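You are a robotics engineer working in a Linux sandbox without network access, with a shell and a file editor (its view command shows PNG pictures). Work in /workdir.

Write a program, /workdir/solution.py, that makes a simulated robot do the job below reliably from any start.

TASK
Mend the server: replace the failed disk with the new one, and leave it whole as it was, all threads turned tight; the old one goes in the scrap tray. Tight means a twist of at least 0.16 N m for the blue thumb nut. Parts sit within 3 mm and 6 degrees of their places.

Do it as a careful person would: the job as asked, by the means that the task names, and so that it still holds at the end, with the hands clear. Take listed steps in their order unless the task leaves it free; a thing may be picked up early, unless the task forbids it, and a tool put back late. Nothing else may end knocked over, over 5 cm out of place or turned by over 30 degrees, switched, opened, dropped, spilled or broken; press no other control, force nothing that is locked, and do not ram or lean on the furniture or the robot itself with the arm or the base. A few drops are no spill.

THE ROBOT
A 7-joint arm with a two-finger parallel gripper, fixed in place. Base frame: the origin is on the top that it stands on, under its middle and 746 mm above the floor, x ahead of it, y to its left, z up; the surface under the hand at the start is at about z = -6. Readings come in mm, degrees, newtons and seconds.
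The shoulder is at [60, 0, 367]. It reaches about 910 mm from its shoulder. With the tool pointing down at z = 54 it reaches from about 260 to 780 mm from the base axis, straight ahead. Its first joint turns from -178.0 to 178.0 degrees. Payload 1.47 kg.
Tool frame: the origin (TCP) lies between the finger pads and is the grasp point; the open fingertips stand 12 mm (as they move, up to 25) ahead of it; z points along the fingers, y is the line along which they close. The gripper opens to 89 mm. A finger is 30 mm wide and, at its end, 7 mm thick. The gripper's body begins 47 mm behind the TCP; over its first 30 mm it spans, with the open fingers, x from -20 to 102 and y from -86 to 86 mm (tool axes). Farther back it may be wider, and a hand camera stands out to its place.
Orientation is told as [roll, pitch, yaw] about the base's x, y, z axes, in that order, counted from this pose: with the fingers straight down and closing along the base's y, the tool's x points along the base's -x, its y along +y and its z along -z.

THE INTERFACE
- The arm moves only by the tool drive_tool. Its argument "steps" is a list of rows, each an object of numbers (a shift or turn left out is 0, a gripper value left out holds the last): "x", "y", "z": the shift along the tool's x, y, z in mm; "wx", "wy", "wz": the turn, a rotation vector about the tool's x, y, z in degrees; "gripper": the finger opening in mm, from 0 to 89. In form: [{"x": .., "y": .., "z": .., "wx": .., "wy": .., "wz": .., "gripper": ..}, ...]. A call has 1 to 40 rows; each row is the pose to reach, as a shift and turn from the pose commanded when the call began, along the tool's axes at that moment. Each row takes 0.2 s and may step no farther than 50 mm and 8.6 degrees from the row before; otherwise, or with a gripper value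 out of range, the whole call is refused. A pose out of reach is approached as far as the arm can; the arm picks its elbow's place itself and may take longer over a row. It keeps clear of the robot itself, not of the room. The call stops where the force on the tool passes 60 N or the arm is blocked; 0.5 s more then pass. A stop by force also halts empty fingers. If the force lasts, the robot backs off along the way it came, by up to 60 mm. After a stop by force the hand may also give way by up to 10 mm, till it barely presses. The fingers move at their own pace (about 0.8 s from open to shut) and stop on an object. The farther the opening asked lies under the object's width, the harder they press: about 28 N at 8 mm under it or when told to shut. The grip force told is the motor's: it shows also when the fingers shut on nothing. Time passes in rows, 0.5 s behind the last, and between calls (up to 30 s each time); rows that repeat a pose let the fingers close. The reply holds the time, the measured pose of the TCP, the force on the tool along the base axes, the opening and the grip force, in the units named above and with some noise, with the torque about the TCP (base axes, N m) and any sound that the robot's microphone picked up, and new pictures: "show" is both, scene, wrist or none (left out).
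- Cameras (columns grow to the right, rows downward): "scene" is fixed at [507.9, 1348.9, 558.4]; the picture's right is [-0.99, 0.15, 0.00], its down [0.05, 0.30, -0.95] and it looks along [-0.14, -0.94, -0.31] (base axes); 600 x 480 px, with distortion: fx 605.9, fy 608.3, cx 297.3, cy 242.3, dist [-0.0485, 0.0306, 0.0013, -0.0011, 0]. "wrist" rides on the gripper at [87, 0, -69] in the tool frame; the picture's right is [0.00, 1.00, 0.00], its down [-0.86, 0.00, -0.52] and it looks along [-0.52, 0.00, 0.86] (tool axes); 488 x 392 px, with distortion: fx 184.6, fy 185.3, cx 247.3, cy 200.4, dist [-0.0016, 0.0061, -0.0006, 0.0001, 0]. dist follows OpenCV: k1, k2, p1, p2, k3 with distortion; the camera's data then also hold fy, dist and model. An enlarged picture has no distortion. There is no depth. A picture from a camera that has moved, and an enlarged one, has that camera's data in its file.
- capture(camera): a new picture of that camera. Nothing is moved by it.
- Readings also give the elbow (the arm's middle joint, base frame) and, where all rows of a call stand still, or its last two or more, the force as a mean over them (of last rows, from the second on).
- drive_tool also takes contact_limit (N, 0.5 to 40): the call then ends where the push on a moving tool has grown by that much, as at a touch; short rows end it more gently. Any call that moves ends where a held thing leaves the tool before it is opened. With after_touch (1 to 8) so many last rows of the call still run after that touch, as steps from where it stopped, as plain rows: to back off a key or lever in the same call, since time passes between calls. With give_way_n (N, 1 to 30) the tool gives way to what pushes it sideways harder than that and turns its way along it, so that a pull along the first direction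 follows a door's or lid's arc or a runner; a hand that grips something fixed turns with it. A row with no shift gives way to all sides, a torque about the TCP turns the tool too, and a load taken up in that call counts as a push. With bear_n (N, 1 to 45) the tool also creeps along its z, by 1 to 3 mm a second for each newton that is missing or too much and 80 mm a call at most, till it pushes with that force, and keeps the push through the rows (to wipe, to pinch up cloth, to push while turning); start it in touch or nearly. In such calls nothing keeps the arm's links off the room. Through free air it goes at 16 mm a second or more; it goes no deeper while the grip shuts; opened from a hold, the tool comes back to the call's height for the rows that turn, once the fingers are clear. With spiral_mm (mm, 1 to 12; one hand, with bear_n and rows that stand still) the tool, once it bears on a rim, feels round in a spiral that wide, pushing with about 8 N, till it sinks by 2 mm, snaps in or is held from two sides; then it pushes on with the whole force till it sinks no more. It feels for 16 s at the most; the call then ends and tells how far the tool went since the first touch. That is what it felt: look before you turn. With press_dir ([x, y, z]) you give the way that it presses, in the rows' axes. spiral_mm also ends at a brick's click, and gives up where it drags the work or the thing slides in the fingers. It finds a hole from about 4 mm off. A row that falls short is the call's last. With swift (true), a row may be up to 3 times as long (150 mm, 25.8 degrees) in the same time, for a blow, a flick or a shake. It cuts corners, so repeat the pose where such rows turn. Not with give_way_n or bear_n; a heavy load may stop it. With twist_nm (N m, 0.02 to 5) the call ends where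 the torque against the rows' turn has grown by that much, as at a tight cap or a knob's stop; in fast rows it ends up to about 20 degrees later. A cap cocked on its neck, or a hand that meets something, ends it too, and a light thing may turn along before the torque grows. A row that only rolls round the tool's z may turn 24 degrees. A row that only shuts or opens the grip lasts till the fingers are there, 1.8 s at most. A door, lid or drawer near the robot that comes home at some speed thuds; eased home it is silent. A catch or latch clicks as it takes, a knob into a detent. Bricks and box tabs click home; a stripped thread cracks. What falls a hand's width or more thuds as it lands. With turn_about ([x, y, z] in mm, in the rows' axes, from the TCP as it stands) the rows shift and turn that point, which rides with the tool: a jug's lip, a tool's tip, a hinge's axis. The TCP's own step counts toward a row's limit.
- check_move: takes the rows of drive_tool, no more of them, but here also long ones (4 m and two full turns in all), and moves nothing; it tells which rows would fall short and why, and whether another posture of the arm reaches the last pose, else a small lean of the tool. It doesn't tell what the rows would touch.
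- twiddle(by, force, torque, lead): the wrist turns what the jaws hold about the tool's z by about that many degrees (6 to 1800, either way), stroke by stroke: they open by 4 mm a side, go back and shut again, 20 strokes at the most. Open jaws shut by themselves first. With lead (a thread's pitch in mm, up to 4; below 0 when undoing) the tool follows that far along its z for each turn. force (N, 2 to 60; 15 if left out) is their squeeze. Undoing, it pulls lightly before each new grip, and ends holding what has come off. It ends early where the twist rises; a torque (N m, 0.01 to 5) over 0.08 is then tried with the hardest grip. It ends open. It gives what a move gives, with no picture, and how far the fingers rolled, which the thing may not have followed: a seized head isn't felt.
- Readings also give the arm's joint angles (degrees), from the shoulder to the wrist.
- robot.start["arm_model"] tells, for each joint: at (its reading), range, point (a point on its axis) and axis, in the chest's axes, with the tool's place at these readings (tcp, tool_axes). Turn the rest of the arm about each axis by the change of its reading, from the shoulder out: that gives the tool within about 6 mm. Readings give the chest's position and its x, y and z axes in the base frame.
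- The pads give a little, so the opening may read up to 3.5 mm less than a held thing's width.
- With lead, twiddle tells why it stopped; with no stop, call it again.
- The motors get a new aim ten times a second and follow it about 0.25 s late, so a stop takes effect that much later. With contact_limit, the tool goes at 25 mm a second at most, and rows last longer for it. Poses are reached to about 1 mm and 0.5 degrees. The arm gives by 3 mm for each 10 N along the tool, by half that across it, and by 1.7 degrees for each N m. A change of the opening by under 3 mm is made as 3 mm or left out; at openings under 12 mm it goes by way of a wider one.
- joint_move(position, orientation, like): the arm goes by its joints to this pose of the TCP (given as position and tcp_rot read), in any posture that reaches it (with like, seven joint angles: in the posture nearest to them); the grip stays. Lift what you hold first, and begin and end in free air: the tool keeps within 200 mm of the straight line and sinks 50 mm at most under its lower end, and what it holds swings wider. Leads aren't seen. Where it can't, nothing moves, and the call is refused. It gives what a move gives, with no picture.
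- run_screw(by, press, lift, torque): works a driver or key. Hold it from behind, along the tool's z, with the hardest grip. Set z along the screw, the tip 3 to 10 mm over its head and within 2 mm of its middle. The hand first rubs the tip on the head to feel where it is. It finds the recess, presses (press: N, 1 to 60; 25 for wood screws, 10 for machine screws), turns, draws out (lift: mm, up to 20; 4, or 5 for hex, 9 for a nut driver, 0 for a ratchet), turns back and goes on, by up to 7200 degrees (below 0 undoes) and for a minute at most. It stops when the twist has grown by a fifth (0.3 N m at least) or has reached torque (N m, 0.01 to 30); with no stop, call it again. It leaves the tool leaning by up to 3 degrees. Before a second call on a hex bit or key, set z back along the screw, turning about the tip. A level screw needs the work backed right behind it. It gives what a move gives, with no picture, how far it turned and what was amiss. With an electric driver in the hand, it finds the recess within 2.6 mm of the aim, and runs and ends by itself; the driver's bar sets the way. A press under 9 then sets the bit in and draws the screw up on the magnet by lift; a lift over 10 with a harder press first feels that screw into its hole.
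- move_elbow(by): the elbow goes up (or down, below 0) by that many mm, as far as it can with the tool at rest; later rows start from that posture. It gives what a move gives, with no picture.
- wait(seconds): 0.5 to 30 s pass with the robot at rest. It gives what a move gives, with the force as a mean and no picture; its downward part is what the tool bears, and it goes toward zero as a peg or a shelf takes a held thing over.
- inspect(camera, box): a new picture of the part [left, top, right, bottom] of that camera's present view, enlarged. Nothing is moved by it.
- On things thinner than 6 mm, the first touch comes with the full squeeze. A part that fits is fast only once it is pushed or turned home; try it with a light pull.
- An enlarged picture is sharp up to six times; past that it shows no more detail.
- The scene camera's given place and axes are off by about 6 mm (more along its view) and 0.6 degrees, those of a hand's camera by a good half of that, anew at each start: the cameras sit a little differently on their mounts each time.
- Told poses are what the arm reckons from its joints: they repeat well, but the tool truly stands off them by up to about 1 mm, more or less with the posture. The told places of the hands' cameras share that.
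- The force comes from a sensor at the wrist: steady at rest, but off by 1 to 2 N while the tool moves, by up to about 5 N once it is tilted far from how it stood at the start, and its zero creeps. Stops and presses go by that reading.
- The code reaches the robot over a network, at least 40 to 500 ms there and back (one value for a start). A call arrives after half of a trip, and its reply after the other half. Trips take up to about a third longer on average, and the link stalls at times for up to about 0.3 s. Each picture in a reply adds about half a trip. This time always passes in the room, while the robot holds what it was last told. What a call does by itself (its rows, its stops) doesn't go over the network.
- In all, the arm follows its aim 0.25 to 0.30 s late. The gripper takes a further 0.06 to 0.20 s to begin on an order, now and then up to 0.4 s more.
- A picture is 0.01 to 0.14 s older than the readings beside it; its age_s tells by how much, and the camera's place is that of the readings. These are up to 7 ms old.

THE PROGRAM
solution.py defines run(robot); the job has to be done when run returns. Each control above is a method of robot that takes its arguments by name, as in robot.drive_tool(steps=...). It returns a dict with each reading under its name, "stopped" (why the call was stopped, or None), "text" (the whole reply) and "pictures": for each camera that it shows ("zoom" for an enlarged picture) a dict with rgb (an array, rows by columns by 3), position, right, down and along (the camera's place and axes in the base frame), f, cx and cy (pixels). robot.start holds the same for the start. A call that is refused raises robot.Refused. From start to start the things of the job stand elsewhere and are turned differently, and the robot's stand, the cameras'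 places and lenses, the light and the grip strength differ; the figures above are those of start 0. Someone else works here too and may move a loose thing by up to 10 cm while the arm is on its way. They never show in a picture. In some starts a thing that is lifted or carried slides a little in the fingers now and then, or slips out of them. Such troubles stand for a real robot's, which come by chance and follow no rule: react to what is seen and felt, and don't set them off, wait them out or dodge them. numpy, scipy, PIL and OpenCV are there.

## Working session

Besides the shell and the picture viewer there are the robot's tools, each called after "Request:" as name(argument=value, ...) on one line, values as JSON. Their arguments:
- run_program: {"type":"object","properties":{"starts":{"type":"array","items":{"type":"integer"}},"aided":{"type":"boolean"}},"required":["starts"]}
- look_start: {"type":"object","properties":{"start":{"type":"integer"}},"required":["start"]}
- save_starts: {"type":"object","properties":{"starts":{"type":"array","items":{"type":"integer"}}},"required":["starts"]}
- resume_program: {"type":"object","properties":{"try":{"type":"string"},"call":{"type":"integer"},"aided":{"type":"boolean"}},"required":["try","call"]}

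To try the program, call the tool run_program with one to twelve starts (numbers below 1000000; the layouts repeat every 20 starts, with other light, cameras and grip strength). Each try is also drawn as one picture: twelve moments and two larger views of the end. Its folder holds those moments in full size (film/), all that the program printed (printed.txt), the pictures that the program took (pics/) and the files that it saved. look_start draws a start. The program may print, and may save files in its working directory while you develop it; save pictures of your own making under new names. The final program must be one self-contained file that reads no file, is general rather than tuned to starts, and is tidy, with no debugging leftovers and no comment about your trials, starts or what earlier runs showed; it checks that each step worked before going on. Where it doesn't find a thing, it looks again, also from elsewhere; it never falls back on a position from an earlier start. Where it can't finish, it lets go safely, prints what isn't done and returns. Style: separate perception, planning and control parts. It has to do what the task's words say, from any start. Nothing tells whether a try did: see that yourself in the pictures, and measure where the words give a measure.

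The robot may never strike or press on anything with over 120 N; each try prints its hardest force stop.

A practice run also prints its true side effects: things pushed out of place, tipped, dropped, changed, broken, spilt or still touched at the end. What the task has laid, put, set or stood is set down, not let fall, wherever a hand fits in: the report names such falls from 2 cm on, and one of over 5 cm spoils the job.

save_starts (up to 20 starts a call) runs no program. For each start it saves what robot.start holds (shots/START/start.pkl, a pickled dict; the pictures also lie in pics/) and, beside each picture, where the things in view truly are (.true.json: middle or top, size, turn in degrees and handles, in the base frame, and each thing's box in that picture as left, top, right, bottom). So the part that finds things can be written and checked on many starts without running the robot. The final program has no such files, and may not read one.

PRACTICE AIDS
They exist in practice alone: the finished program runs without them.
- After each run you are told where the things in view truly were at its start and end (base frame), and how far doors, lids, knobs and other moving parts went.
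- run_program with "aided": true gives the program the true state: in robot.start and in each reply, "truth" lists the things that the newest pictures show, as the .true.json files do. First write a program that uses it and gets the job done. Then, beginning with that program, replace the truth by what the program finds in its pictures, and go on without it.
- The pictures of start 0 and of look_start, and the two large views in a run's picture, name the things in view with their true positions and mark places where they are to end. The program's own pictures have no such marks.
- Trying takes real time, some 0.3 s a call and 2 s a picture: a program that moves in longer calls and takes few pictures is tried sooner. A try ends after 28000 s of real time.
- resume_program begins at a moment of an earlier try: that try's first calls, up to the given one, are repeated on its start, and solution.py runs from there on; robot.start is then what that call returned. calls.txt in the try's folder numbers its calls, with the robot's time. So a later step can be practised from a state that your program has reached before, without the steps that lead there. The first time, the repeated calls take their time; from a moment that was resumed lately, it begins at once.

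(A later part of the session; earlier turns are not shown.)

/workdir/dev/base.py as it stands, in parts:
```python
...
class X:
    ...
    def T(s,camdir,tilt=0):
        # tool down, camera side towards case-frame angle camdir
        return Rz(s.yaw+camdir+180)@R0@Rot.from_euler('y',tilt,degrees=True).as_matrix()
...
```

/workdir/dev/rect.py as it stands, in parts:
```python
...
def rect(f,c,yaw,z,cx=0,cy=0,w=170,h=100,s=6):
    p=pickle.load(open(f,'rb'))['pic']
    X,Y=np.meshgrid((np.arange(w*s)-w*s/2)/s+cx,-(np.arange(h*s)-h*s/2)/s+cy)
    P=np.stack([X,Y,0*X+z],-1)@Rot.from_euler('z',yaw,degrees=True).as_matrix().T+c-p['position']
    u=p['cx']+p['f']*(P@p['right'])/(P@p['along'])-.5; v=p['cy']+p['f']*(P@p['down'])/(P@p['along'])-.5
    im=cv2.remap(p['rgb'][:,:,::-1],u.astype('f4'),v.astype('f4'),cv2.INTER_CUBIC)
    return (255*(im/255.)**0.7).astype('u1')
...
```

View /workdir/pics/a.png

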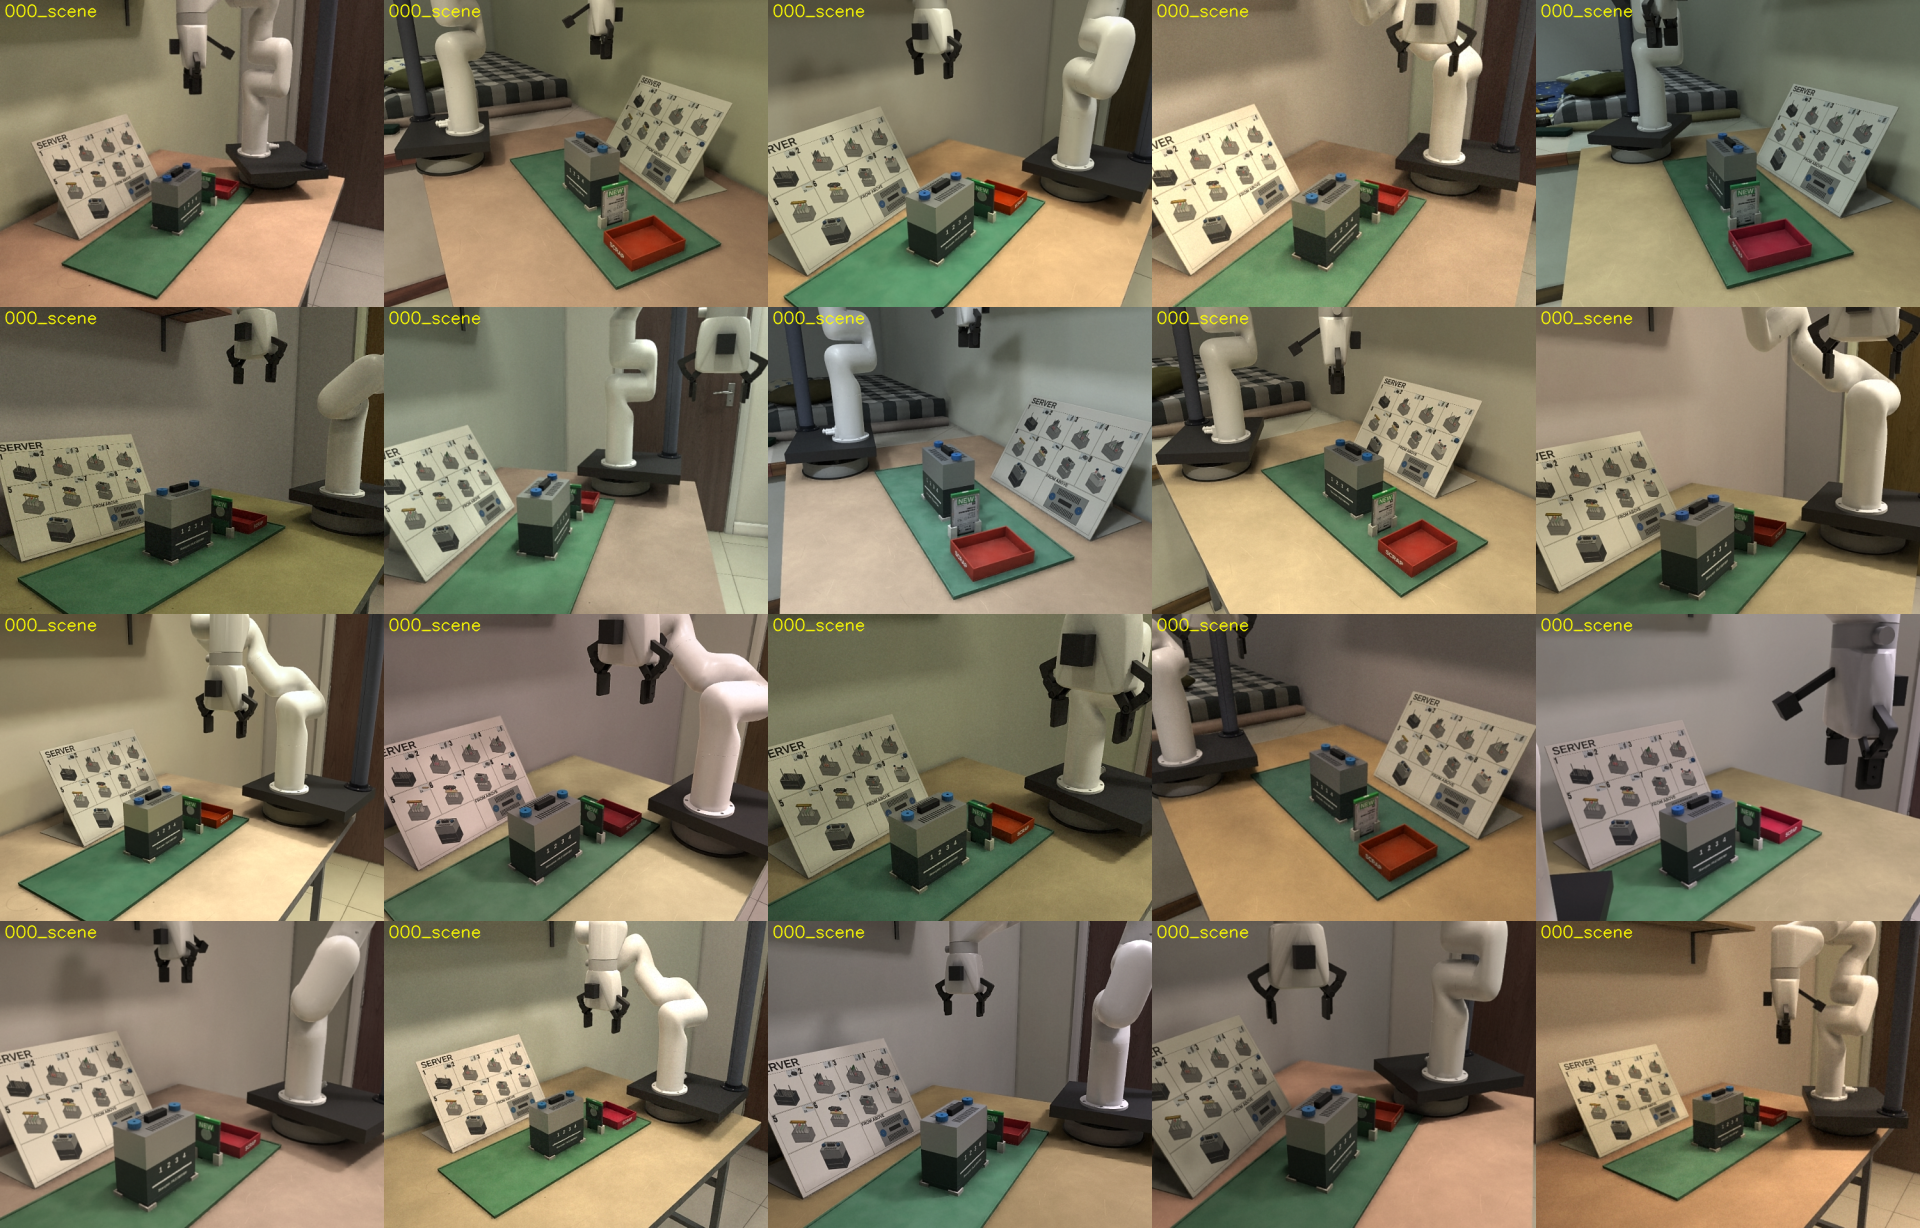

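```bash
mkdir -p /workdir/src && cd /workdir && cat > src/00_head.py <<'E'
"""Mend the server: open it, swap the failed disk for the new one, and close it again.

The file has five parts: geometry, the shapes of the things, perception, planning and
control.  Lengths are in mm and angles in degrees; a pose is a 4 x 4 matrix.
"""
from collections import namedtuple
from itertools import combinations, product

import cv2
import numpy as np
from scipy.optimize import least_squares
from scipy.spatial.transform import Rotation


class Trouble(Exception):
    """A step did not work out; it may be tried again."""


# ======================================================================================
# Geometry
# ======================================================================================

def pose(x=0.0, y=0.0, z=0.0, rx=0.0, ry=0.0, rz=0.0):
    """The pose with this shift and this rotation vector."""
    result = np.eye(4)
    result[:3, :3] = Rotation.from_rotvec([rx, ry, rz], degrees=True).as_matrix()
    result[:3, 3] = x, y, z
    return result


def inverse(frame):
    return np.linalg.inv(frame)


def offset(frame, other):
    """Shift and rotation vector that lead from one pose to the other, in the first one's axes."""
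    step = inverse(frame) @ other
    return np.r_[step[:3, 3], Rotation.from_matrix(step[:3, :3]).as_rotvec(degrees=True)]


def carry(frame, points):
    """Points given in a frame, in the axes that the frame is given in."""
    return np.asarray(points, float) @ frame[:3, :3].T + frame[:3, 3]


def heading(frame):
    """Where the frame's x axis points, seen from above."""
    return np.degrees(np.arctan2(-frame[0, 1], frame[1, 1])) + (180 if frame[2, 2] < 0 else 0)


def bearing(vector):
    return np.degrees(np.arctan2(vector[1], vector[0]))


def lean(frame):
    """How far the frame's z axis is from the vertical."""
    return np.degrees(np.arccos(min(1.0, abs(frame[2, 2]))))


def upright(frame):
    return pose(*frame[:3, 3], rz=heading(frame))


def raised(frame, by):
    return pose(z=by) @ frame


def wrap(angle, period=360.0):
    return (angle + period / 2) % period - period / 2


def unit(vectors):
    return vectors / (np.linalg.norm(vectors, axis=-1, keepdims=True) + 1e-12)


E
cat > src/10_shapes.py <<'E'
# ======================================================================================
# Shapes: what the things look like.  Each has its origin under its middle, z up.
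# ======================================================================================

# How the colour (r, g, b) changes on crossing an edge inward.
ANY = (0.0, 0.0, 0.0)
LIGHTER = (0.58, 0.58, 0.58)
DARKER = (-0.58, -0.58, -0.58)
YELLOWER = (0.75, 0.35, -0.55)


class Shape:
    """Edges, coloured spots and solids of a thing, in its own frame."""

    def __init__(self, period=180):
        self.period = period                 # it looks the same after this turn (0: round)
        self.edges = np.zeros((0, 12))       # point, direction, inward direction, colour change
        self.spots = []                      # (colour, points)
        self.solids = []                     # (low corner, high corner, is an upright cylinder)
        self.posts = []                      # cylinders whose outline shows: x, y, radius, z0, z1

    def add(self, points, along, inward, change):
        columns = np.broadcast_arrays(points, along, inward, change)
        self.edges = np.vstack([self.edges, np.hstack(columns)])

    def line(self, start, end, inward=(0, 0, 0), change=ANY, step=3.0):
        start, end = np.array(start, float), np.array(end, float)
        count = max(1, int(np.linalg.norm(end - start) / step))
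        shares = (np.arange(count)[:, None] + 0.5) / count
        self.add(start + shares * (end - start), unit(end - start), inward, change)

    def rectangle(self, x, y, z, length, width, change=ANY, step=3.0):
        a, b = length / 2, width / 2
        for side in (-1, 1):
            self.line((x - a, y + side * b, z), (x + a, y + side * b, z), (0, -side, 0), change, step)
            self.line((x + side * a, y - b, z), (x + side * a, y + b, z), (-side, 0, 0), change, step)

    def ring(self, x, y, z, radius, change=ANY, count=24):
        angle = np.arange(count) * 2 * np.pi / count
        out = np.c_[np.cos(angle), np.sin(angle), 0 * angle]
        self.add((x, y, z) + radius * out, np.cross((0, 0, 1), out), -out, change)

    def paint(self, colour, xs, ys, zs):
        self.spots.append((colour, np.array(list(product(xs, ys, zs)), float)))

    def box(self, x, y, length, width, z0, z1):
        low, high = (x - length / 2, y - width / 2, z0), (x + length / 2, y + width / 2, z1)
        self.solids.append((np.array(low), np.array(high), False))

    def cylinder(self, x, y, radius, z0, z1):
        low, high = (x - radius, y - radius, z0), (x + radius, y + radius, z1)
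        self.solids.append((np.array(low), np.array(high), True))

    def bounds(self):
        return (np.min([solid[0] for solid in self.solids], axis=0),
                np.max([solid[1] for solid in self.solids], axis=0))

    def edges_from(self, eye):
        """All edges, with the outlines of the cylinders as they show from this point."""
        outlines = Shape()
        for x, y, radius, z0, z1 in self.posts:
            toward = np.array([eye[0] - x, eye[1] - y, 0.0])
            near = radius / max(np.linalg.norm(toward), 1.01 * radius)
            for side in (-1, 1):
                out = near * unit(toward) + side * np.sqrt(1 - near ** 2) * np.cross((0, 0, 1), unit(toward))
                outlines.line((x, y, z0) + radius * out, (x, y, z1) + radius * out, step=1.5)
        return np.vstack([self.edges, outlines.edges])

    def hides(self, points, eye, margin):
        """Which points the solids, grown by the margin, hide from the eye."""
        ray = eye - points + 1e-9
        hidden = np.zeros(len(points), bool)
        for low, high, is_round in self.solids:
            ends = (low - margin - points) / ray, (high + margin - points) / ray
            enter, leave = np.minimum(*ends).max(1).clip(0), np.maximum(*ends).min(1).clip(None, 1)
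            if is_round:
                start, flat = points[:, :2] - (low + high)[:2] / 2, ray[:, :2]
                square = (flat ** 2).sum(1)
                middle = -(start * flat).sum(1) / square
                miss = ((start + middle[:, None] * flat) ** 2).sum(1)
                half = np.sqrt((((high[0] - low[0]) / 2 + margin) ** 2 - miss).clip(0) / square)
                enter, leave = np.maximum(enter, middle - half), np.minimum(leave, middle + half)
            hidden |= enter < leave
        return hidden


STUDS = (-58.0, 58.0)                        # along the server's x
SLOTS = (-36.0, -12.0, 12.0, 36.0)
STUD_TOP = 160.0
DISK_SEAT, BAR_SEAT, FAN_SEAT, HOOD_SEAT, NUT_SEAT = 14.0, 122.0, 132.0, 84.0, 148.0
NUT_HEIGHT, DISK_HEIGHT = 14.0, 108.0


def hood_shape():
    shape = Shape()
    shape.box(0, 0, 148, 86, 0, 64)
    shape.box(0, 0, 56, 16, 64, 81)
    shape.rectangle(0, 0, 64, 148, 86, step=4)
    for x, y in product(np.arange(-45, 46, 6), (-26, 26)):
        shape.rectangle(x, y, 64, 2.8, 20, DARKER, step=9)
    shape.paint('grey', (-68, -52, 52, 68), (-34, -22, 22, 34), [64])
    return shape


def nut_shape():
    shape = Shape(period=0)
    shape.cylinder(0, 0, 12.1, 0, NUT_HEIGHT)
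    shape.ring(0, 0, NUT_HEIGHT, 12.1, count=48)
    shape.ring(0, 0, 0, 12.1, count=36)
    shape.ring(0, 0, NUT_HEIGHT, 2.75, count=16)
    shape.posts.append((0, 0, 12.2, 1, 13))
    shape.paint('blue', (-7, -4, 4, 7), (-7, -4, 4, 7), [NUT_HEIGHT])
    return shape


def hand_shape(opening):
    """Fingers, knuckles, body and camera of the hand, in the tool's frame."""
    shape = Shape()
    for side in (-1, 1):
        shape.box(0, side * (opening / 2 + 6.5), 30, 13, -30, fingertip(opening))
        shape.box(0, side * (opening / 2 + 21), 36, 42, -60, -20)
    shape.box(0, 0, 80, 124, -300, -47)
    shape.box(0, 0, 120, 110, -300, -95)
    shape.box(80, 0, 90, 60, -200, -60)
    return shape


def fingertip(opening):
    """How far the fingertips stand ahead of the TCP."""
    return float(np.interp(opening, (36, 48, 70, 89), (25.3, 24, 19, 12)))


E
cat > src/20_perception.py <<'E'
# ======================================================================================
# Perception: pictures in, poses out
# ======================================================================================

HUES = {'blue': (212, 24), 'yellow': (50, 16), 'red': (358, 26), 'green': (142, 36)}

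Fit = namedtuple('Fit', 'pose support')      # support: share of the edges that were found
Match = namedtuple('Match', 'points normals pixels weights scale')


def colour_mask(rgb, colour):
    """Which of these pixels have the named colour."""
    hsv = cv2.cvtColor(np.asarray(rgb, np.float32).reshape(1, -1, 3) / 255, cv2.COLOR_RGB2HSV)
    hue, saturation, value = np.moveaxis(hsv.reshape(np.shape(rgb)), -1, 0)
    if colour == 'grey':
        return (saturation < 0.38) | (value < 0.1)
    middle, spread = HUES[colour]
    least = 0.25 if colour == 'green' else 0.42 if colour == 'blue' else 0.58
    return (abs(wrap(hue - middle)) < spread) & (saturation > least) & (value > 0.07)


class View:
    """A picture with its camera; `screens` are the (shape, pose) of what may be in the way."""

    def __init__(self, picture, mount=np.eye(4), screens=()):
        self.rgb = cv2.GaussianBlur(np.asarray(picture['rgb'], np.float32), (0, 0), 0.9)
        self.focal = picture['f']
        self.centre = np.array([picture['cx'], picture['cy']]) - 0.5
        self.told = pose(*picture['position'])
        axes = np.array([picture['right'], picture['down'], picture['along']]).T
        self.told[:3, :3] = Rotation.from_matrix(axes).as_matrix()
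        self.camera = self.told @ mount
        self.screens = list(screens)

    def pixels(self, local):
        """Where points given in the camera's frame show."""
        return self.centre + self.focal * local[..., :2] / np.maximum(local[..., 2:], 1.0)

    def project(self, points):
        return self.pixels(carry(inverse(self.camera), points))

    def on_level(self, pixels, z):
        """The points at this height that show at these pixels."""
        flat = (np.atleast_2d(pixels) - self.centre) / self.focal
        rays = np.c_[flat, np.ones(len(flat))] @ self.camera[:3, :3].T
        eye = self.camera[:3, 3]
        return eye + rays * (z - eye[2]) / np.minimum(rays[:, 2:], -1e-3)

    def holds(self, pixels):
        return ((pixels > 2) & (pixels < np.array(self.rgb.shape[1::-1]) - 3)).all(-1)

    def sample(self, pixels, image=None):
        """The picture's values (or those of an image like it) at a table of pixels."""
        pixels = np.asarray(pixels, np.float32)
        border = cv2.BORDER_REPLICATE if image is None else cv2.BORDER_CONSTANT
        return cv2.remap(self.rgb if image is None else image, pixels, None, cv2.INTER_LINEAR,
                         borderMode=border)

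    def shows(self, shape, place, points):
        """Which points of a shape are in the picture and not hidden."""
        eye, world = self.camera[:3, 3], carry(place, points)
        seen = self.holds(self.project(world)) & ~shape.hides(points, carry(inverse(place), eye), -0.15)
        for other, where in self.screens:
            back = inverse(where)
            seen &= ~other.hides(carry(back, world), carry(back, eye), 1.0)
        return seen

    def visible_edges(self, shape, place):
        edges = shape.edges_from(carry(inverse(place), self.camera[:3, 3]))
        return edges[self.shows(shape, place, edges[:, :3])]

    def trace(self, edges, place):
        """Pixels, inward normals and pixels per mm of a shape's edges."""
        frame = inverse(self.camera) @ place
        local = carry(frame, edges[:, :3])
        pixels = self.pixels(local)
        along = unit(self.pixels(carry(frame, edges[:, :3] + 0.1 * edges[:, 3:6])) - pixels)
        inward = self.pixels(carry(frame, edges[:, :3] + 0.1 * edges[:, 6:9])) - pixels
        normals = along[:, ::-1] * (1, -1)
        normals[(normals * inward).sum(1) < 0] *= -1
        return pixels, normals, self.focal / np.maximum(local[:, 2], 1.0)


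def match_edges(view, edges, place, reach):
    """For each edge point, the likeliest edge in the picture within about `reach` mm across it."""
    pixels, normals, scale = view.trace(edges, place)
    span = np.maximum(reach * scale, 1.5)
    steps = np.arange(-int(span.max()) - 3, int(span.max()) + 4)
    line = pixels[:, None] + steps[:, None] * normals[:, None]
    aside = (normals[:, ::-1] * (1, -1))[:, None]
    profile = np.mean([view.sample(line + k * aside) for k in (-1.5, 0, 1.5)], axis=0)
    slope = np.gradient(profile, axis=1) / (profile.mean((1, 2), keepdims=True) + 40)
    change = edges[:, None, 9:]
    strength = np.where(change.any(2), (slope * change).sum(2), np.linalg.norm(slope, axis=2)).clip(0)
    left, middle, right = strength[:, :-2], strength[:, 1:-1], strength[:, 2:]
    at = steps[1:-1] + (0.5 * (right - left) / np.maximum(2 * middle - left - right, 1e-9)).clip(-1, 1)
    clear = ((middle >= left) & (middle > right) & (middle > 0.018)) * middle / (middle + 0.05)
    merit = clear * (1 - (at / (1.3 * span[:, None])) ** 2).clip(0)
    best = np.arange(len(edges)), merit.argmax(1)
    weights = clear[best] * (merit[best] > 0)
    return Match(edges[:, :3], normals, pixels + at[best][:, None] * normals, weights, scale)


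def misfit(view, match, frame):
    """How far (mm) each edge lies from its match, with the shape at `frame` before the camera."""
    return ((view.pixels(carry(frame, match.points)) - match.pixels) * match.normals).sum(1) / match.scale


def refine(view, shape, guess, slack, reach=2.5):
    """Fit a shape's edges to a picture.  `slack` tells how far the guess may be off, for the
    three shifts and three turns in the shape's own axes."""
    place, stiffness = guess, np.diag(1 / np.square(slack))
    for width in (reach, reach, 0.6 * reach, 1.0, 0.7, 0.6):
        edges = view.visible_edges(shape, place)
        if len(edges) < 12:
            return Fit(guess, 0.0)
        match = match_edges(view, edges, place, width)
        width = max(width, 1.2 / np.median(match.scale))
        for _ in range(3):
            frame = inverse(view.camera) @ place
            error = misfit(view, match, frame)
            slopes = np.array([misfit(view, match, frame @ step) - error for step in NUDGES]).T / NUDGE
            weights = match.weights / (1 + (error / (0.4 * width)) ** 2) * 1500 / len(edges)
            pull = slopes.T @ (weights * error) + stiffness @ offset(guess, place)
            place = place @ pose(*-np.linalg.solve(slopes.T * weights @ slopes + stiffness, pull))
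    error = misfit(view, match, inverse(view.camera) @ place)
    found = np.mean((match.weights > 0) & (abs(error) < 0.8 * width))
    return Fit(place, found * min(1.0, 0.3 + colour_share(view, shape, place)))


NUDGE = 0.01
NUDGES = [pose(*step) for step in NUDGE * np.eye(6)]


def colour_share(view, shape, place):
    """The share of a shape's visible spots that have their colour."""
    hits = []
    for colour, points in shape.spots:
        points = points[view.shows(shape, place, points)]
        if len(points):
            hits.extend(colour_mask(view.sample(view.project(carry(place, points))[None]), colour)[0])
    return np.mean(hits) if hits else 1.0


E
cat > dev/lib.py <<'E'
import glob,pickle,sys,time
for _f in sorted(glob.glob('/workdir/src/[0-3]*.py')): exec(compile(open(_f).read(),_f,'exec'))
np.set_printoptions(suppress=True,precision=2,linewidth=170)
def load(f,mount=np.eye(4)):
    d=pickle.load(open(f,'rb')); T=np.eye(4); T[:3,:3]=d['R']; T[:3,3]=d['p']
    v=View(d['pic'],mount,[(hand_shape(d['grip']),T)]); v.tool=T; v.raw=d['pic']['rgb']; v.truth=d.get('truth'); return v
def draw(v,items,k=2,gamma=0.7):
    im=(255*(v.raw[:,:,::-1]/255.)**gamma).astype('u1'); im=cv2.resize(im,None,fx=k,fy=k,interpolation=cv2.INTER_CUBIC)
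    for shape,place in items:
        e=v.visible_edges(shape,place)
        if not len(e): continue
        px,n,s=v.trace(e,place); m=match_edges(v,e,place,0.6); err=misfit(v,m,inverse(v.camera)@place)
        for p,q,w,r in zip(px,n,m.weights,err):
            t=q[::-1]*(1,-1)*1.5; a=((p-t+.5)*k-.5)*16; b=((p+t+.5)*k-.5)*16
            cv2.line(im,tuple(a.astype(int)),tuple(b.astype(int)),(0,255,0) if w>0 and abs(r)<.45 else (0,0,255),1,cv2.LINE_AA,4)
    return im
def sheet(ims,n,f='/workdir/pics/a.png'):
    h=max(i.shape[0] for i in ims); w=max(i.shape[1] for i in ims)
    ims=[cv2.copyMakeBorder(i,0,h-i.shape[0],0,w-i.shape[1],0) for i in ims]
    while len(ims)%n: ims.append(0*ims[0])
    cv2.imwrite(f,np.vstack([np.hstack(ims[i:i+n]) for i in range(0,len(ims),n)]))
E
cat > dev/t1.py <<'E'
exec(open('/workdir/dev/lib.py').read())
C={2:pose(501,-157.3,5,rz=-179),4:pose(401,-303.3,3,rz=-59),5:pose(538,-179,0,rz=-171)}
H=hood_shape(); N=nut_shape(); ims=[]
ALL={}
for s,c in C.items():
    data=[]
    for i in range(5):
        v=load(f'runs/014_start{s}/c{i}.pkl')
        best=None
        # crude start from the blue blobs
        m=colour_mask(v.rgb,'blue').astype('u1'); n,l,st,ce=cv2.connectedComponentsWithStats(m); k=1+np.argsort(-st[1:,4])[:2]
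        P=v.on_level(ce[k],c[2,3]+157); g=pose(*P.mean(0)[:2],c[2,3]+84,rz=heading(c))
        v.screens+=[(N,g@pose(x,0,64)) for x in STUDS]
        t=time.time()
        fs=[refine(v,H,g@pose(dx,0,dz),(5,5,5,2,2,2)) for dx in(-2,0,2) for dz in (-4,0,4)]
        f=max(fs,key=lambda f:f.support); f=refine(v,H,f.pose,(5,5,5,2,2,2),1)
        mt=match_edges(v,v.visible_edges(H,f.pose),f.pose,0.6); e=misfit(v,mt,inverse(v.camera)@f.pose)
        print(s,i,offset(c@pose(z=148),f.pose@pose(z=64)),round(f.support,2),np.round([x.support for x in fs],1),round(np.std(e[mt.weights>0]),3),round(time.time()-t,2))
        data.append((v,mt,f.pose))
        if i in(1,4): ims.append(draw(v,[(H,f.pose)],1.3))
    ALL[s]=data
    for usef in (0,1):
      def res(x):
        out=[]
        for v,mt,_ in data:
            f0=v.focal; v.focal=f0*(1+x[12]/100*usef)
            out.append(misfit(v,mt,inverse(v.told@pose(*x[:6]))@c@pose(z=148)@pose(*x[6:12])@pose(z=-64))*np.sqrt(mt.weights)); v.focal=f0
        return np.r_[np.concatenate(out),x[:3]/4*.5,x[3:6]/.4*.5,x[12]*.1]
      r=least_squares(res,np.zeros(13)); print('  mount',r.x[:6],'hood',r.x[6:12],'f%',r.x[12].round(2),'rms',np.std(r.fun).round(3))
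      if not usef:
        for v,mt,p in data: print('      ',offset(c@pose(z=148)@pose(*r.x[6:12]),v.told@pose(*r.x[:6])@inverse(v.told)@p@pose(z=64)))
sheet(ims,3)
E
python3 dev/t1.py
```

```text
Traceback (most recent call last):
  File "/workdir/dev/t1.py", line 17, in <module>
    mt=match_edges(v,v.visible_edges(H,f.pose),f.pose,0.6); e=misfit(v,mt,inverse(v.camera)@f.pose)
  File "/workdir/src/20_perception.py", line 88, in match_edges
    steps = np.arange(-int(span.max()) - 3, int(span.max()) + 4)
                           ~~~~~~~~^^
ValueError: zero-size array to reduction operation maximum which has no identity
```

View /workdir/pics/a.png

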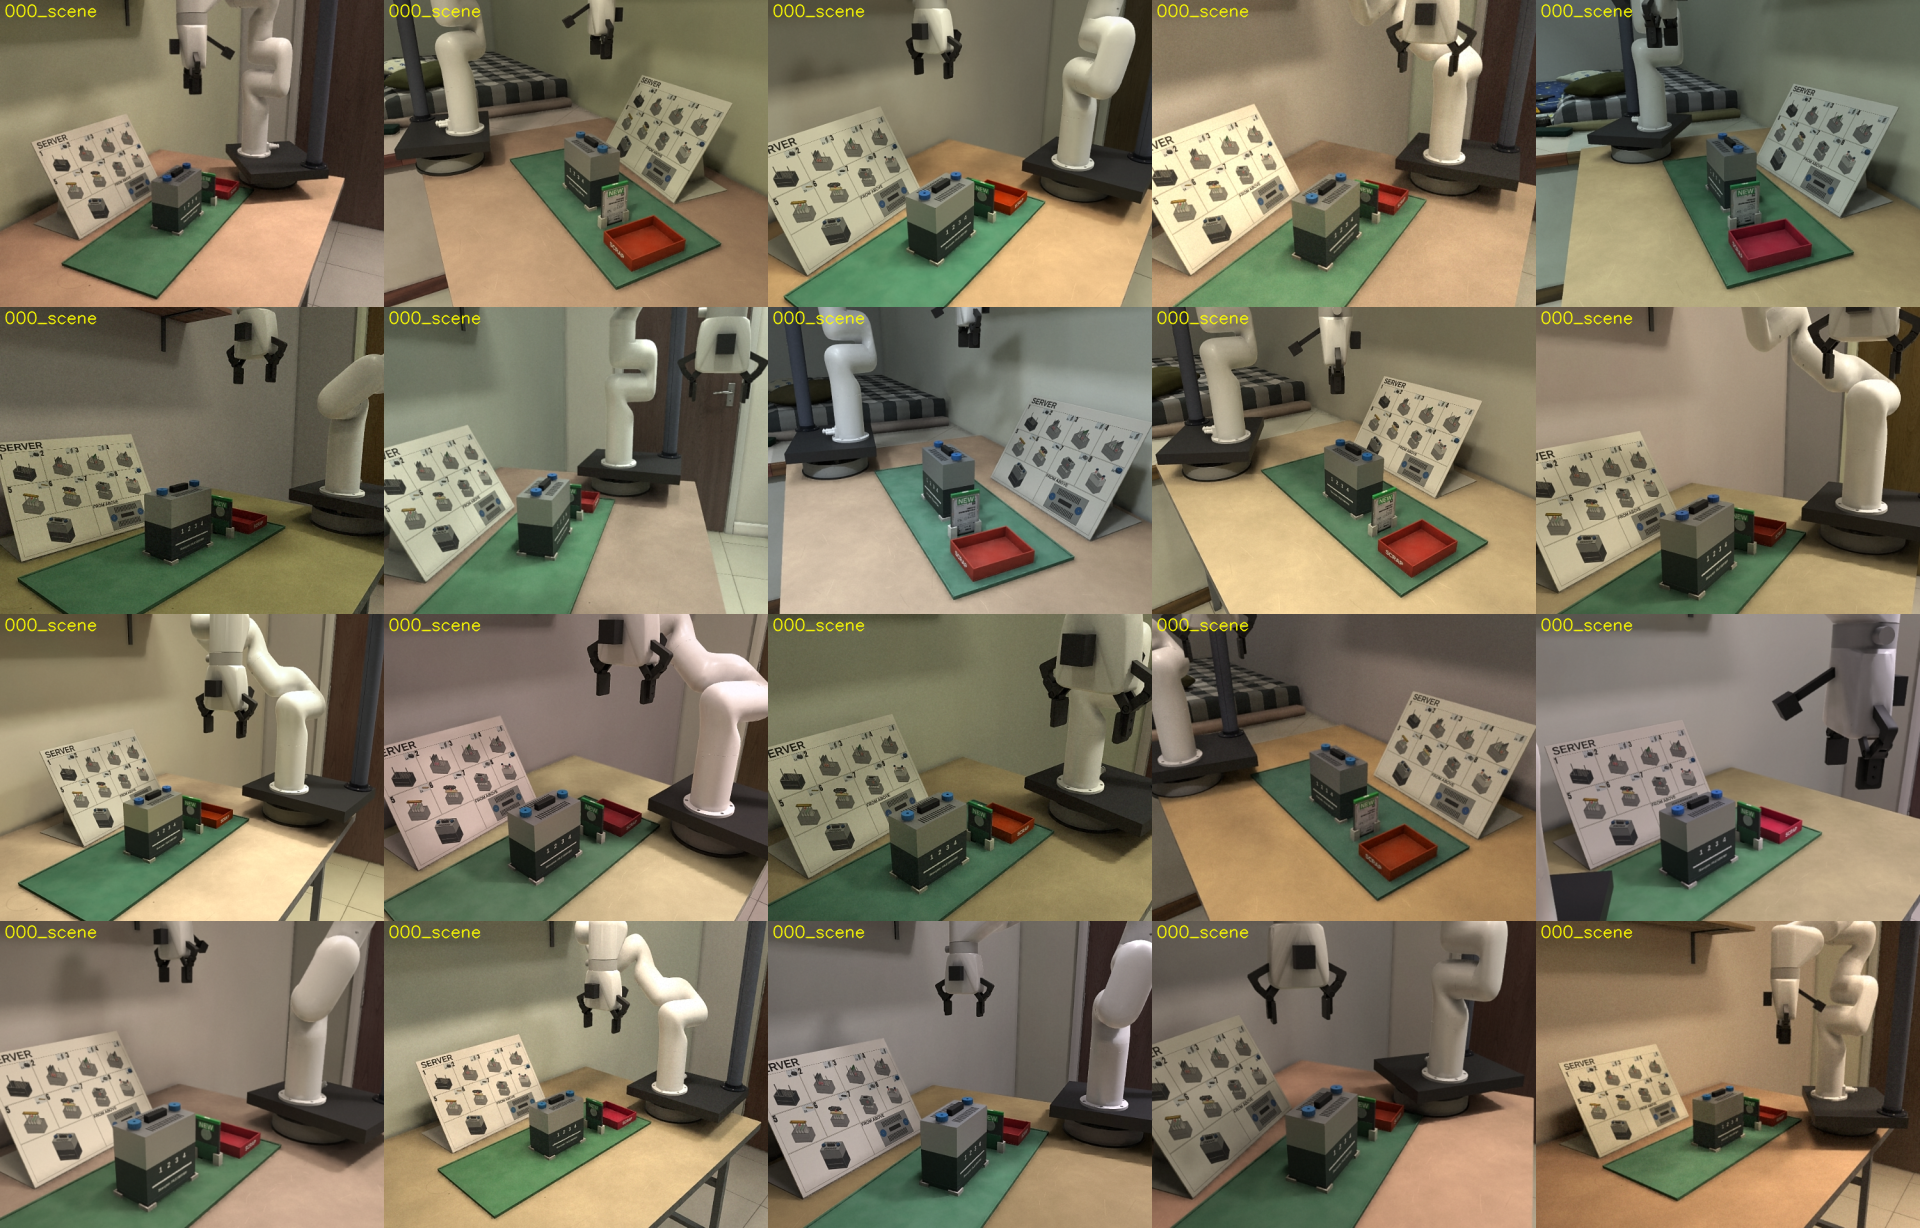

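```bash
cd /workdir && python3 - <<'E'
s=open('src/10_shapes.py').read()
s=s.replace('''def hand_shape(opening):
    """Fingers, knuckles, body and camera of the hand, in the tool's frame."""''','''def hand_shape(opening, whole=False):
    """Fingers, knuckles and body in the tool's frame; the whole hand also has the camera."""''')
s=s.replace('''    shape.box(0, 0, 120, 110, -300, -95)
    shape.box(80, 0, 90, 60, -200, -60)
''','''    if whole:
        shape.box(0, 0, 120, 110, -300, -95)
        shape.box(80, 0, 90, 60, -200, -60)
''')
open('src/10_shapes.py','w').write(s)
E
python3 dev/t1.py
```

```text
2 0 [ 6.21  2.86 -0.13  0.03  0.04  0.04] 1.0 [1. 1. 1. 1. 1. 1. 1. 1. 1.] 0.053 0.1
2 1 [ 2.69 -5.6   2.13 -0.14  0.16  0.01] 0.99 [0.3 0.3 0.8 0.2 0.2 0.5 0.4 0.4 1. ] 0.052 0.11
2 2 [ 6.09  2.8   2.31 -0.19 -0.22 -0.01] 1.0 [0.5 1.  1.  1.  1.  0.9 1.  0.9 0.9] 0.048 0.11
2 3 [-2.02  6.14  2.38  0.17 -0.24 -0.02] 1.0 [1. 1. 1. 1. 1. 1. 1. 1. 1.] 0.058 0.11
2 4 [-1.98  6.2   0.31  0.24 -0.12  0.04] 1.0 [1. 1. 1. 1. 1. 1. 1. 1. 1.] 0.054 0.11
  mount [-2.45 -4.61 -2.29  0.25  0.02  0.28] hood [ 0.32  0.34  1.49  0.06  0.   -0.23] f% 0.0 rms 0.066
       [-0.01 -0.    0.37 -0.    0.28 -0.01]
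       [-0.01 -0.14 -0.19  0.05 -0.    0.01]
       [-0.03  0.05  0.01 -0.09  0.02 -0.01]
       [ 0.03 -0.03  0.08 -0.15 -0.08 -0.02]
       [-0.02 -0.02  0.05 -0.07 -0.05 -0.  ]
  mount [-2.45 -4.76 -2.73  0.22  0.02  0.28] hood [ 0.32  0.34  1.4   0.06 -0.01 -0.23] f% 0.28 rms 0.064
4 0 [-1.5  -1.19  3.71 -0.03 -0.36  0.23] 1.0 [1. 1. 1. 1. 1. 1. 1. 1. 1.] 0.047 0.11
4 1 [ 1.47  1.42  3.75  0.27 -0.28  0.36] 0.99 [0.2 0.3 0.8 0.2 0.2 0.4 0.4 0.4 1. ] 0.054 0.11
4 2 [-0.16 -1.4   3.9  -0.08 -0.1   0.34] 1.0 [1.  1.  0.8 1.  1.  1.  0.9 1.  1. ] 0.046 0.11
4 3 [-2.59  0.01  4.03  0.01  0.28  0.36] 0.99 [0.6 1.  1.  1.  1.  1.  0.6 1.  1. ] 0.064 0.11
4 4 [-2.41  1.04  4.    0.09  0.23  0.25] 1.0 [1. 1. 1. 1. 1. 1. 1. 1. 1.] 0.059 0.11
  mount [-2.15 -0.9   2.71  0.01  0.04 -0.08] hood [-0.56  0.7   1.13  0.1  -0.02  0.35] f% 0.0 rms 0.121
       [-0.07  0.01 -0.14 -0.17 -0.35 -0.04]
       [ 0.    0.11 -0.17  0.17 -0.26  0.1 ]
       [-0.22 -0.07 -0.02 -0.18 -0.09  0.08]
       [ 0.01 -0.06  0.12 -0.1   0.3   0.1 ]
       [ 0.2  -0.04  0.06 -0.02  0.28 -0.02]
  mount [-2.15 -0.83  2.94  0.02  0.04 -0.08] hood [-0.56  0.7   1.17  0.11 -0.02  0.35] f% -0.15 rms 0.12
5 0 [ 0.14 -1.88  1.95  0.03  0.05  0.1 ] 1.0 [1.  1.  1.  1.  1.  1.  1.  1.  0.9] 0.091 0.11
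5 1 [-2.81  0.08  1.29 -0.24 -0.05  0.2 ] 0.98 [0.3 0.3 0.8 0.2 0.6 0.4 0.4 0.4 1. ] 0.082 0.11
5 2 [-0.15 -2.35  1.25 -0.1  -0.19  0.15] 1.0 [0.9 1.  1.  1.  1.  1.  1.  1.  0.9] 0.072 0.11
5 3 [ 2.58  0.19  1.04  0.05 -0.03  0.17] 1.0 [1. 1. 1. 1. 1. 1. 1. 1. 1.] 0.067 0.11
5 4 [2.36 0.04 1.45 0.12 0.12 0.13] 1.0 [1. 1. 1. 1. 1. 1. 1. 1. 1.] 0.09 0.11
  mount [ 3.39  1.18 -0.34  0.29 -0.25  0.19] hood [-0.13  0.14  1.72 -0.11  0.02 -0.09] f% 0.0 rms 0.109
       [ 0.02  0.02  0.4  -0.1   0.32  0.  ]
       [-0.05 -0.08  0.04  0.17  0.05 -0.  ]
       [-0.02  0.14  0.   -0.11  0.08 -0.05]
       [ 0.09  0.07 -0.2  -0.13 -0.17 -0.03]
       [-0.08 -0.07  0.21 -0.05 -0.11 -0.01]
  mount [ 3.4   0.91 -1.05  0.23 -0.25  0.19] hood [-0.13  0.14  1.55 -0.12  0.01 -0.09] f% 0.45 rms 0.106
```

```bash
cd /workdir && grep -h -i "touch" runs/014_start*/printed.txt | cut -c1-200; grep -h -A12 -i "check_move" runs/*/printed.txt | head -20 | cut -c1-600; cat dev/e6.py dev/e7.py; cat runs/010_start1/printed.txt | cut -c1-220 | head -70
```

```text
touch t 23.0 L [  0.    0.3 173.6] rot [-0.1, 0.0, -179.2] F [ 0.6 -0.2  0.7] T [0.02 0.01 0.  ] g 35.7 0.0 j7 -19.8 stopped in row 16: the force on the tool []
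touch t 22.2 L [ -0.3   0.3 173.3] rot [-0.2, -0.4, 121.1] F [-0.7  0.2  0.6] T [-0.05 -0.02 -0.01] g 35.7 0.1 j7 12.5 stopped in row 16: the force on the tool []
touch t 27.0 L [ -0.7   1.1 173.5] rot [-0.2, -0.1, -171.1] F [ 0.3 -0.2  0.9] T [0.02 0.01 0.  ] g 35.5 0.1 j7 -21.6 stopped in row 16: the force on the tool []
def run(robot):
    x=X(robot); x.setcase([399.8,-338.8,-2],-77)
    x.settle(x.W([0,0,190]),x.T(0),grip=60); x.dz(-32,contact_limit=8); x.grip(40,True); x.brief('fan')
    x.look('f0',[0,0,146],70)
    x.dz(40,step=4,contact_limit=10); x.brief('lift'); x.call('wait',seconds=1,quiet=True);x.brief()
    x.look('f1',[0,0,186],70); x.slook('s1',[0,0,160],100)
    x.dz(40)
    x.put([0,-190],20,x.T(0),60,hi=240); x.dz(60); x.look('f2',[0,-190,8],90)
    x.move(x.W([0,-190,220]));x.move(x.W([0,0,220]),x.T(0),grip=36);x.look('b0',[0,0,132],70)
    x.settle(x.W([0,0,180]),x.T(0)); x.dz(-31,contact_limit=8); x.grip(10,True); x.brief('bar')
    x.dz(45,step=4,contact_limit=10); x.brief('lift'); x.call('wait',seconds=1,quiet=True);x.brief()
    x.look('b1',[0,0,177],70)
    x.dz(40)
    x.put([0,-105],27,x.T(0),36,hi=240) if 0 else x.put([0,-260],21,x.T(0),36,hi=240)
    x.dz(60); x.look('b2',[0,-260,4],90)
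    x.move(x.W([0,-260,220]));x.move(x.W([12,0,200]),x.T(0),grip=80);x.truth(x.look('d0',[0,0,122],70))
    x.settle(x.W([12,0,150]),x.T(0)); x.dz(-30,contact_limit=8); x.brief('down');x.grip(50,True); x.brief('disk')
    x.look('d1',[12,0,122],60); x.slook('s2',[0,0,130],90)
    for i in range(10):
        x.dz(1.5); x.brief('pull')
    x.dz(100,contact_limit=10); x.brief('out'); x.dz(40); x.call('wait',seconds=1,quiet=True);x.brief()
    x.slook('s3',[0,0,170],130)
    x.truth(x.look('d2',[12,0,122],60))
    x.move(x.W([12,60,300]),x.T(90));x.look('d3',[12,0,90],60)
    x.move(x.W([-70,0,300]),x.T(0));x.look('d4',[12,0,90],60)
def run(robot):
    x=X(robot); x.setcase([399.8,-338.8,-2],-77)
    x.move(x.W([250,-20,300]),x.T(90,0))
    B=np.array([254.6,45.5,7.5])
    def pose(a,t):
        piv=B+97.5*np.array([0,-np.sin(np.radians(a)),np.cos(np.radians(a))])
        R=x.T(90,t); return x.W(piv)-8.5*R[:,2],R
    p,R=pose(30,30); x.move(p+[0,0,60],R); x.brief('over'); x.settle(p+[0,0,10],R)
    x.move(p-[0,0,8],R,step=2,contact_limit=3); x.brief('touch')
    for a in (35,40,50,60,66,72,76,80):
        p,R=pose(a,30); x.move(p,R,step=3,contact_limit=15); x.brief(f'a{a}')
        if a in (50,72,80):
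            r=x.slook(f's{a}',[255,-10,50],90); print([ (t['name'],x.L(t.get('centre',t.get('top'))).round(),t.get('tilt')) for t in r['truth'] if t['name'] in('failed disk','scrap tray')])
    x.look('w',[255,0,20],80)
    x.grip(74); x.brief('open'); x.slook('s9',[255,-10,50],90)
    x.move(x.p+[0,0,100],contact_limit=10); x.brief('up')
    x.move(x.W([150,-19,200]),x.T(0),grip=82); x.look('n0',[150,-19,100],60)
    x.settle(x.W([149.8,-19,135]),x.T(0)); x.dz(-29,contact_limit=8); x.grip(50,True); x.brief('new')
    x.dz(40,contact_limit=10); x.brief('lift'); x.dz(140)
    x.move(x.W([12,0,286]),x.T(0)); x.settle(x.W([12,0,235]),x.T(0)); x.look('n1',[12,0,130],60)
    x.dz(-108,step=5,contact_limit=6); x.brief('in')
    for i in range(14):
        x.dz(-1); x.brief('push')
    x.grip(80,True); x.dz(60); x.truth(x.look('n2',[12,0,122],60))
over t 446.6 L [254.8  -7.9 158.9] rot [0.5, 30.0, -166.6] F [-0.3 -0.8 -0.5] T [ 0.03 -0.04 -0.02] g 70.0 27.8 j7 -69.7  []
STOP stopped in row 8: the force on the tool changed by as much as was asked; the commanded pose now lies on the row's line, as far along as the tool got [449.9, -589.4, 96.2] [-0.5, 0.0, 1.2]
touch t 450.7 L [255.4  -7.6  98.2] rot [-0.2, 30.3, -166.8] F [-0.1 -0.5  1.2] T [ 0.1  -0.03 -0.02] g 70.0 27.8 j7 -72.4 stopped in row 8: the force on the tool  []
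a35 t 451.9 L [254.3 -14.   97.1] rot [0.0, 30.1, -166.8] F [0.2 0.1 3.4] T [ 0.28  0.04 -0.07] g 70.0 28.1 j7 -72.6  []
a40 t 453.4 L [254.8 -23.2  90.2] rot [0.1, 29.8, -167.2] F [-0.6 -1.6  5. ] T [0.2  0.09 0.06] g 70.0 27.9 j7 -73.0  []
a50 t 455.2 L [254.7 -33.2  76.3] rot [0.1, 30.2, -166.9] F [ 0.4 -1.   3.5] T [ 0.27  0.03 -0.07] g 70.0 27.9 j7 -74.8  []
[('failed disk', array([255.,   6.,  40.]), 51), ('scrap tray', array([255.,  -8.,   4.]), None), ('scrap tray', array([255.,  -8.,  15.]), 0)]
a60 t 457.2 L [254.  -42.9  62.5] rot [0.0, 30.2, -167.0] F [ 0.2 -0.1  2.8] T [ 0.29  0.05 -0.06] g 70.0 27.6 j7 -76.1  []
a66 t 458.6 L [254.2 -47.4  55.2] rot [-0.1, 29.6, -166.9] F [-0.4 -0.3  3.2] T [ 0.25 -0.01  0.04] g 70.0 28.6 j7 -76.4  []
a72 t 460.0 L [255.1 -51.6  45. ] rot [-0.1, 30.0, -167.3] F [-0.6 -0.5  3. ] T [0.3  0.02 0.05] g 70.0 27.6 j7 -77.2  []
[('failed disk', array([256.,  -5.,  23.]), 73), ('scrap tray', array([255.,  -8.,   4.]), None), ('scrap tray', array([255.,  -8.,  15.]), 0)]
a76 t 461.4 L [254.8 -53.4  38.7] rot [0.0, 29.9, -167.1] F [ 0.5 -0.5  3. ] T [ 0.31  0.06 -0.09] g 70.0 27.6 j7 -77.7  []
a80 t 462.6 L [254.  -55.3  31.6] rot [0.0, 30.4, -167.1] F [ 0.1 -0.3  3.2] T [ 0.32 -0.02 -0.05] g 70.0 27.9 j7 -78.6  []
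[('failed disk', array([255.,  -8.,  15.]), 82), ('scrap tray', array([255.,  -8.,   4.]), None), ('scrap tray', array([255.,  -8.,  15.]), 0)]
drive_tool {} | time_s: 464.7 | position: [403.5, -599.3, 28.5] | tcp_rot: [0.1, 29.7, -167.0] | force: [-0.8, -0.2, -0.8] | mean force: [-0.73, -0.03, 0.27] | torque: [0.02, -0.06, -0.03] | grip_width: 72.5 | finger_for
open t 464.7 L [254.7 -55.   30.5] rot [0.1, 29.7, -167.0] F [-0.1 -0.7  0.3] T [ 0.06  0.01 -0.03] g 72.5 0.1 j7 -78.1  []
up t 470.3 L [254.6 -55.  130.6] rot [0.2, 29.7, -166.9] F [-0.2 -0.7  0.5] T [ 0.04 -0.03 -0.02] g 73.5 0.1 j7 -74.0  []
new t 480.8 L [149.3 -19.1 105.5] rot [0.0, -0.2, 103.1] F [-0.2  0.   0.4] T [ 0.   -0.04  0.  ] g 70.0 27.5 j7 35.3  []
lift t 483.0 L [149.5 -19.1 145.9] rot [0.1, -0.2, 103.1] F [-0.5  0.2 -1. ] T [-0.03 -0.07  0.  ] g 70.0 27.7 j7 34.0  []
in t 495.1 L [ 12.1   0.2 126.9] rot [0.0, 0.1, 102.9] F [-1.5 -1.3 -0.2] T [-0.18 -0.04 -0.08] g 70.0 28.1 j7 44.6  []
push t 495.9 L [ 12.   -0.  126.7] rot [-0.1, 0.1, 103.0] F [-1.3 -0.7 -0.5] T [-0.14 -0.07 -0.06] g 70.0 28.0 j7 44.5  []
push t 496.7 L [ 11.8  -0.2 125.4] rot [-0.2, 0.2, 103.0] F [-0.8 -0.5 -0.6] T [-0.1  -0.03 -0.02] g 70.0 28.6 j7 44.5  []
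push t 497.6 L [ 12.2   0.1 123.9] rot [0.0, 0.1, 102.9] F [-1.8 -1.4  0. ] T [-0.22 -0.06 -0.13] g 70.0 27.6 j7 44.7  []
push t 498.4 L [ 12.2  -0.1 123.7] rot [-0.1, 0.1, 103.0] F [-1.4 -0.7 -0.5] T [-0.16 -0.07 -0.06] g 70.0 27.8 j7 44.7  []
push t 499.2 L [ 12.2  -0.2 122.4] rot [-0.2, 0.2, 103.0] F [-0.8 -0.4 -0.4] T [-0.13 -0.05 -0.04] g 70.0 28.2 j7 44.7  []
push t 500.0 L [ 12.4   0.2 121.1] rot [0.0, 0.1, 102.9] F [-2.  -1.3 -0.1] T [-0.21 -0.08 -0.08] g 70.0 27.9 j7 45.0  []
push t 500.8 L [ 12.2   0.1 121. ] rot [-0.1, 0.2, 102.9] F [-1.3 -0.7 -0.5] T [-0.16 -0.06 -0.06] g 70.0 28.4 j7 44.9  []
push t 501.6 L [ 12.3   0.2 120.8] rot [0.0, 0.2, 102.9] F [-2.4 -1.   2.6] T [-0.22 -0.04 -0.09] g 70.0 27.7 j7 45.0  []
push t 502.4 L [ 12.3   0.1 120.8] rot [-0.1, 0.2, 102.9] F [-2.5 -1.2  4.7] T [-0.2  -0.01 -0.1 ] g 70.0 28.3 j7 45.0  []
push t 503.3 L [ 12.3   0.1 120.7] rot [-0.1, 0.2, 102.8] F [-3.5 -1.7  6.9] T [-0.2   0.02 -0.13] g 70.0 27.8 j7 45.0  []
push t 504.1 L [ 12.4   0.2 120.7] rot [0.0, 0.1, 102.8] F [-4.5 -2.2  9.1] T [-0.21  0.06 -0.16] g 70.0 27.2 j7 45.1  []
push t 504.9 L [ 12.5   0.3 120.6] rot [0.0, 0.1, 102.8] F [-5.5 -2.9 11.6] T [-0.25  0.08 -0.13] g 70.0 27.9 j7 45.1  []
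push t 505.7 L [ 12.5   0.3 120.6] rot [0.0, 0.1, 102.8] F [-6.4 -3.6 13.7] T [-0.28  0.13 -0.15] g 70.0 28.0 j7 45.1  []
push t 506.5 L [ 12.   -0.3 119.4] rot [0.0, 0.1, 102.8] F [-7.1 -4.3 14.8] T [-0.35  0.13 -0.08] g 70.0 28.1 j7 45.1  [('heard', 'snap')]
    yellow clamp bar [   0.8 -259.6   -1. ] [134.0, 24.0, 10.0] 0.0 0 {'foot_top_z': [-8.0, 2.0]}
    twin fan deck [   0.5 -189.8    1. ] [134.0, 48.0, 14.0] 0.0 0 {'foot_top_z': [-8.0, 6.0]}
    silver hood [-160.3   51.6   40. ] [148.0, 86.0, 81.0] 90.0 0 {'foot_top_z': [-2.0, 78.0]}
    good disk [-35.7   0.2  68. ] [7.0, 70.0, 108.0] 0.0 0 {'foot_top_z': [12.0, 120.0]}
    good disk [-12.1  -0.1  68. ] [7.0, 70.0, 108.0] 0.0 0 {'foot_top_z': [12.0, 120.0]}
    new disk [12.6  0.4 68. ] [7.0, 70.0, 108.0] 0.0 0 {'foot_top_z': [12.0, 120.0]}
    good disk [36.1  0.1 68. ] [7.0, 70.0, 108.0] 0.0 0 {'foot_top_z': [12.0, 120.0]}
    blue thumb nut [-129.9 -101.2    7. ] [25.0, 25.0, 14.0] -177.0 0 {'foot_top_z': [-2.0, 12.0]}
    blue thumb nut [-169.7 -100.2    7. ] [25.0, 25.0, 14.0] -71.0 0 {'foot_top_z': [-2.0, 12.0]}
    failed disk [254.  -12.2   7. ] [7.0, 70.0, 108.0] 91.0 90 {'foot_top_z': [2.0, 9.0]}
    server case [ 0.2  0.1 80. ] [148.0, 86.0, 160.0] 0.0 0 {'foot_top_z': [-2.0, 158.0]}
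```

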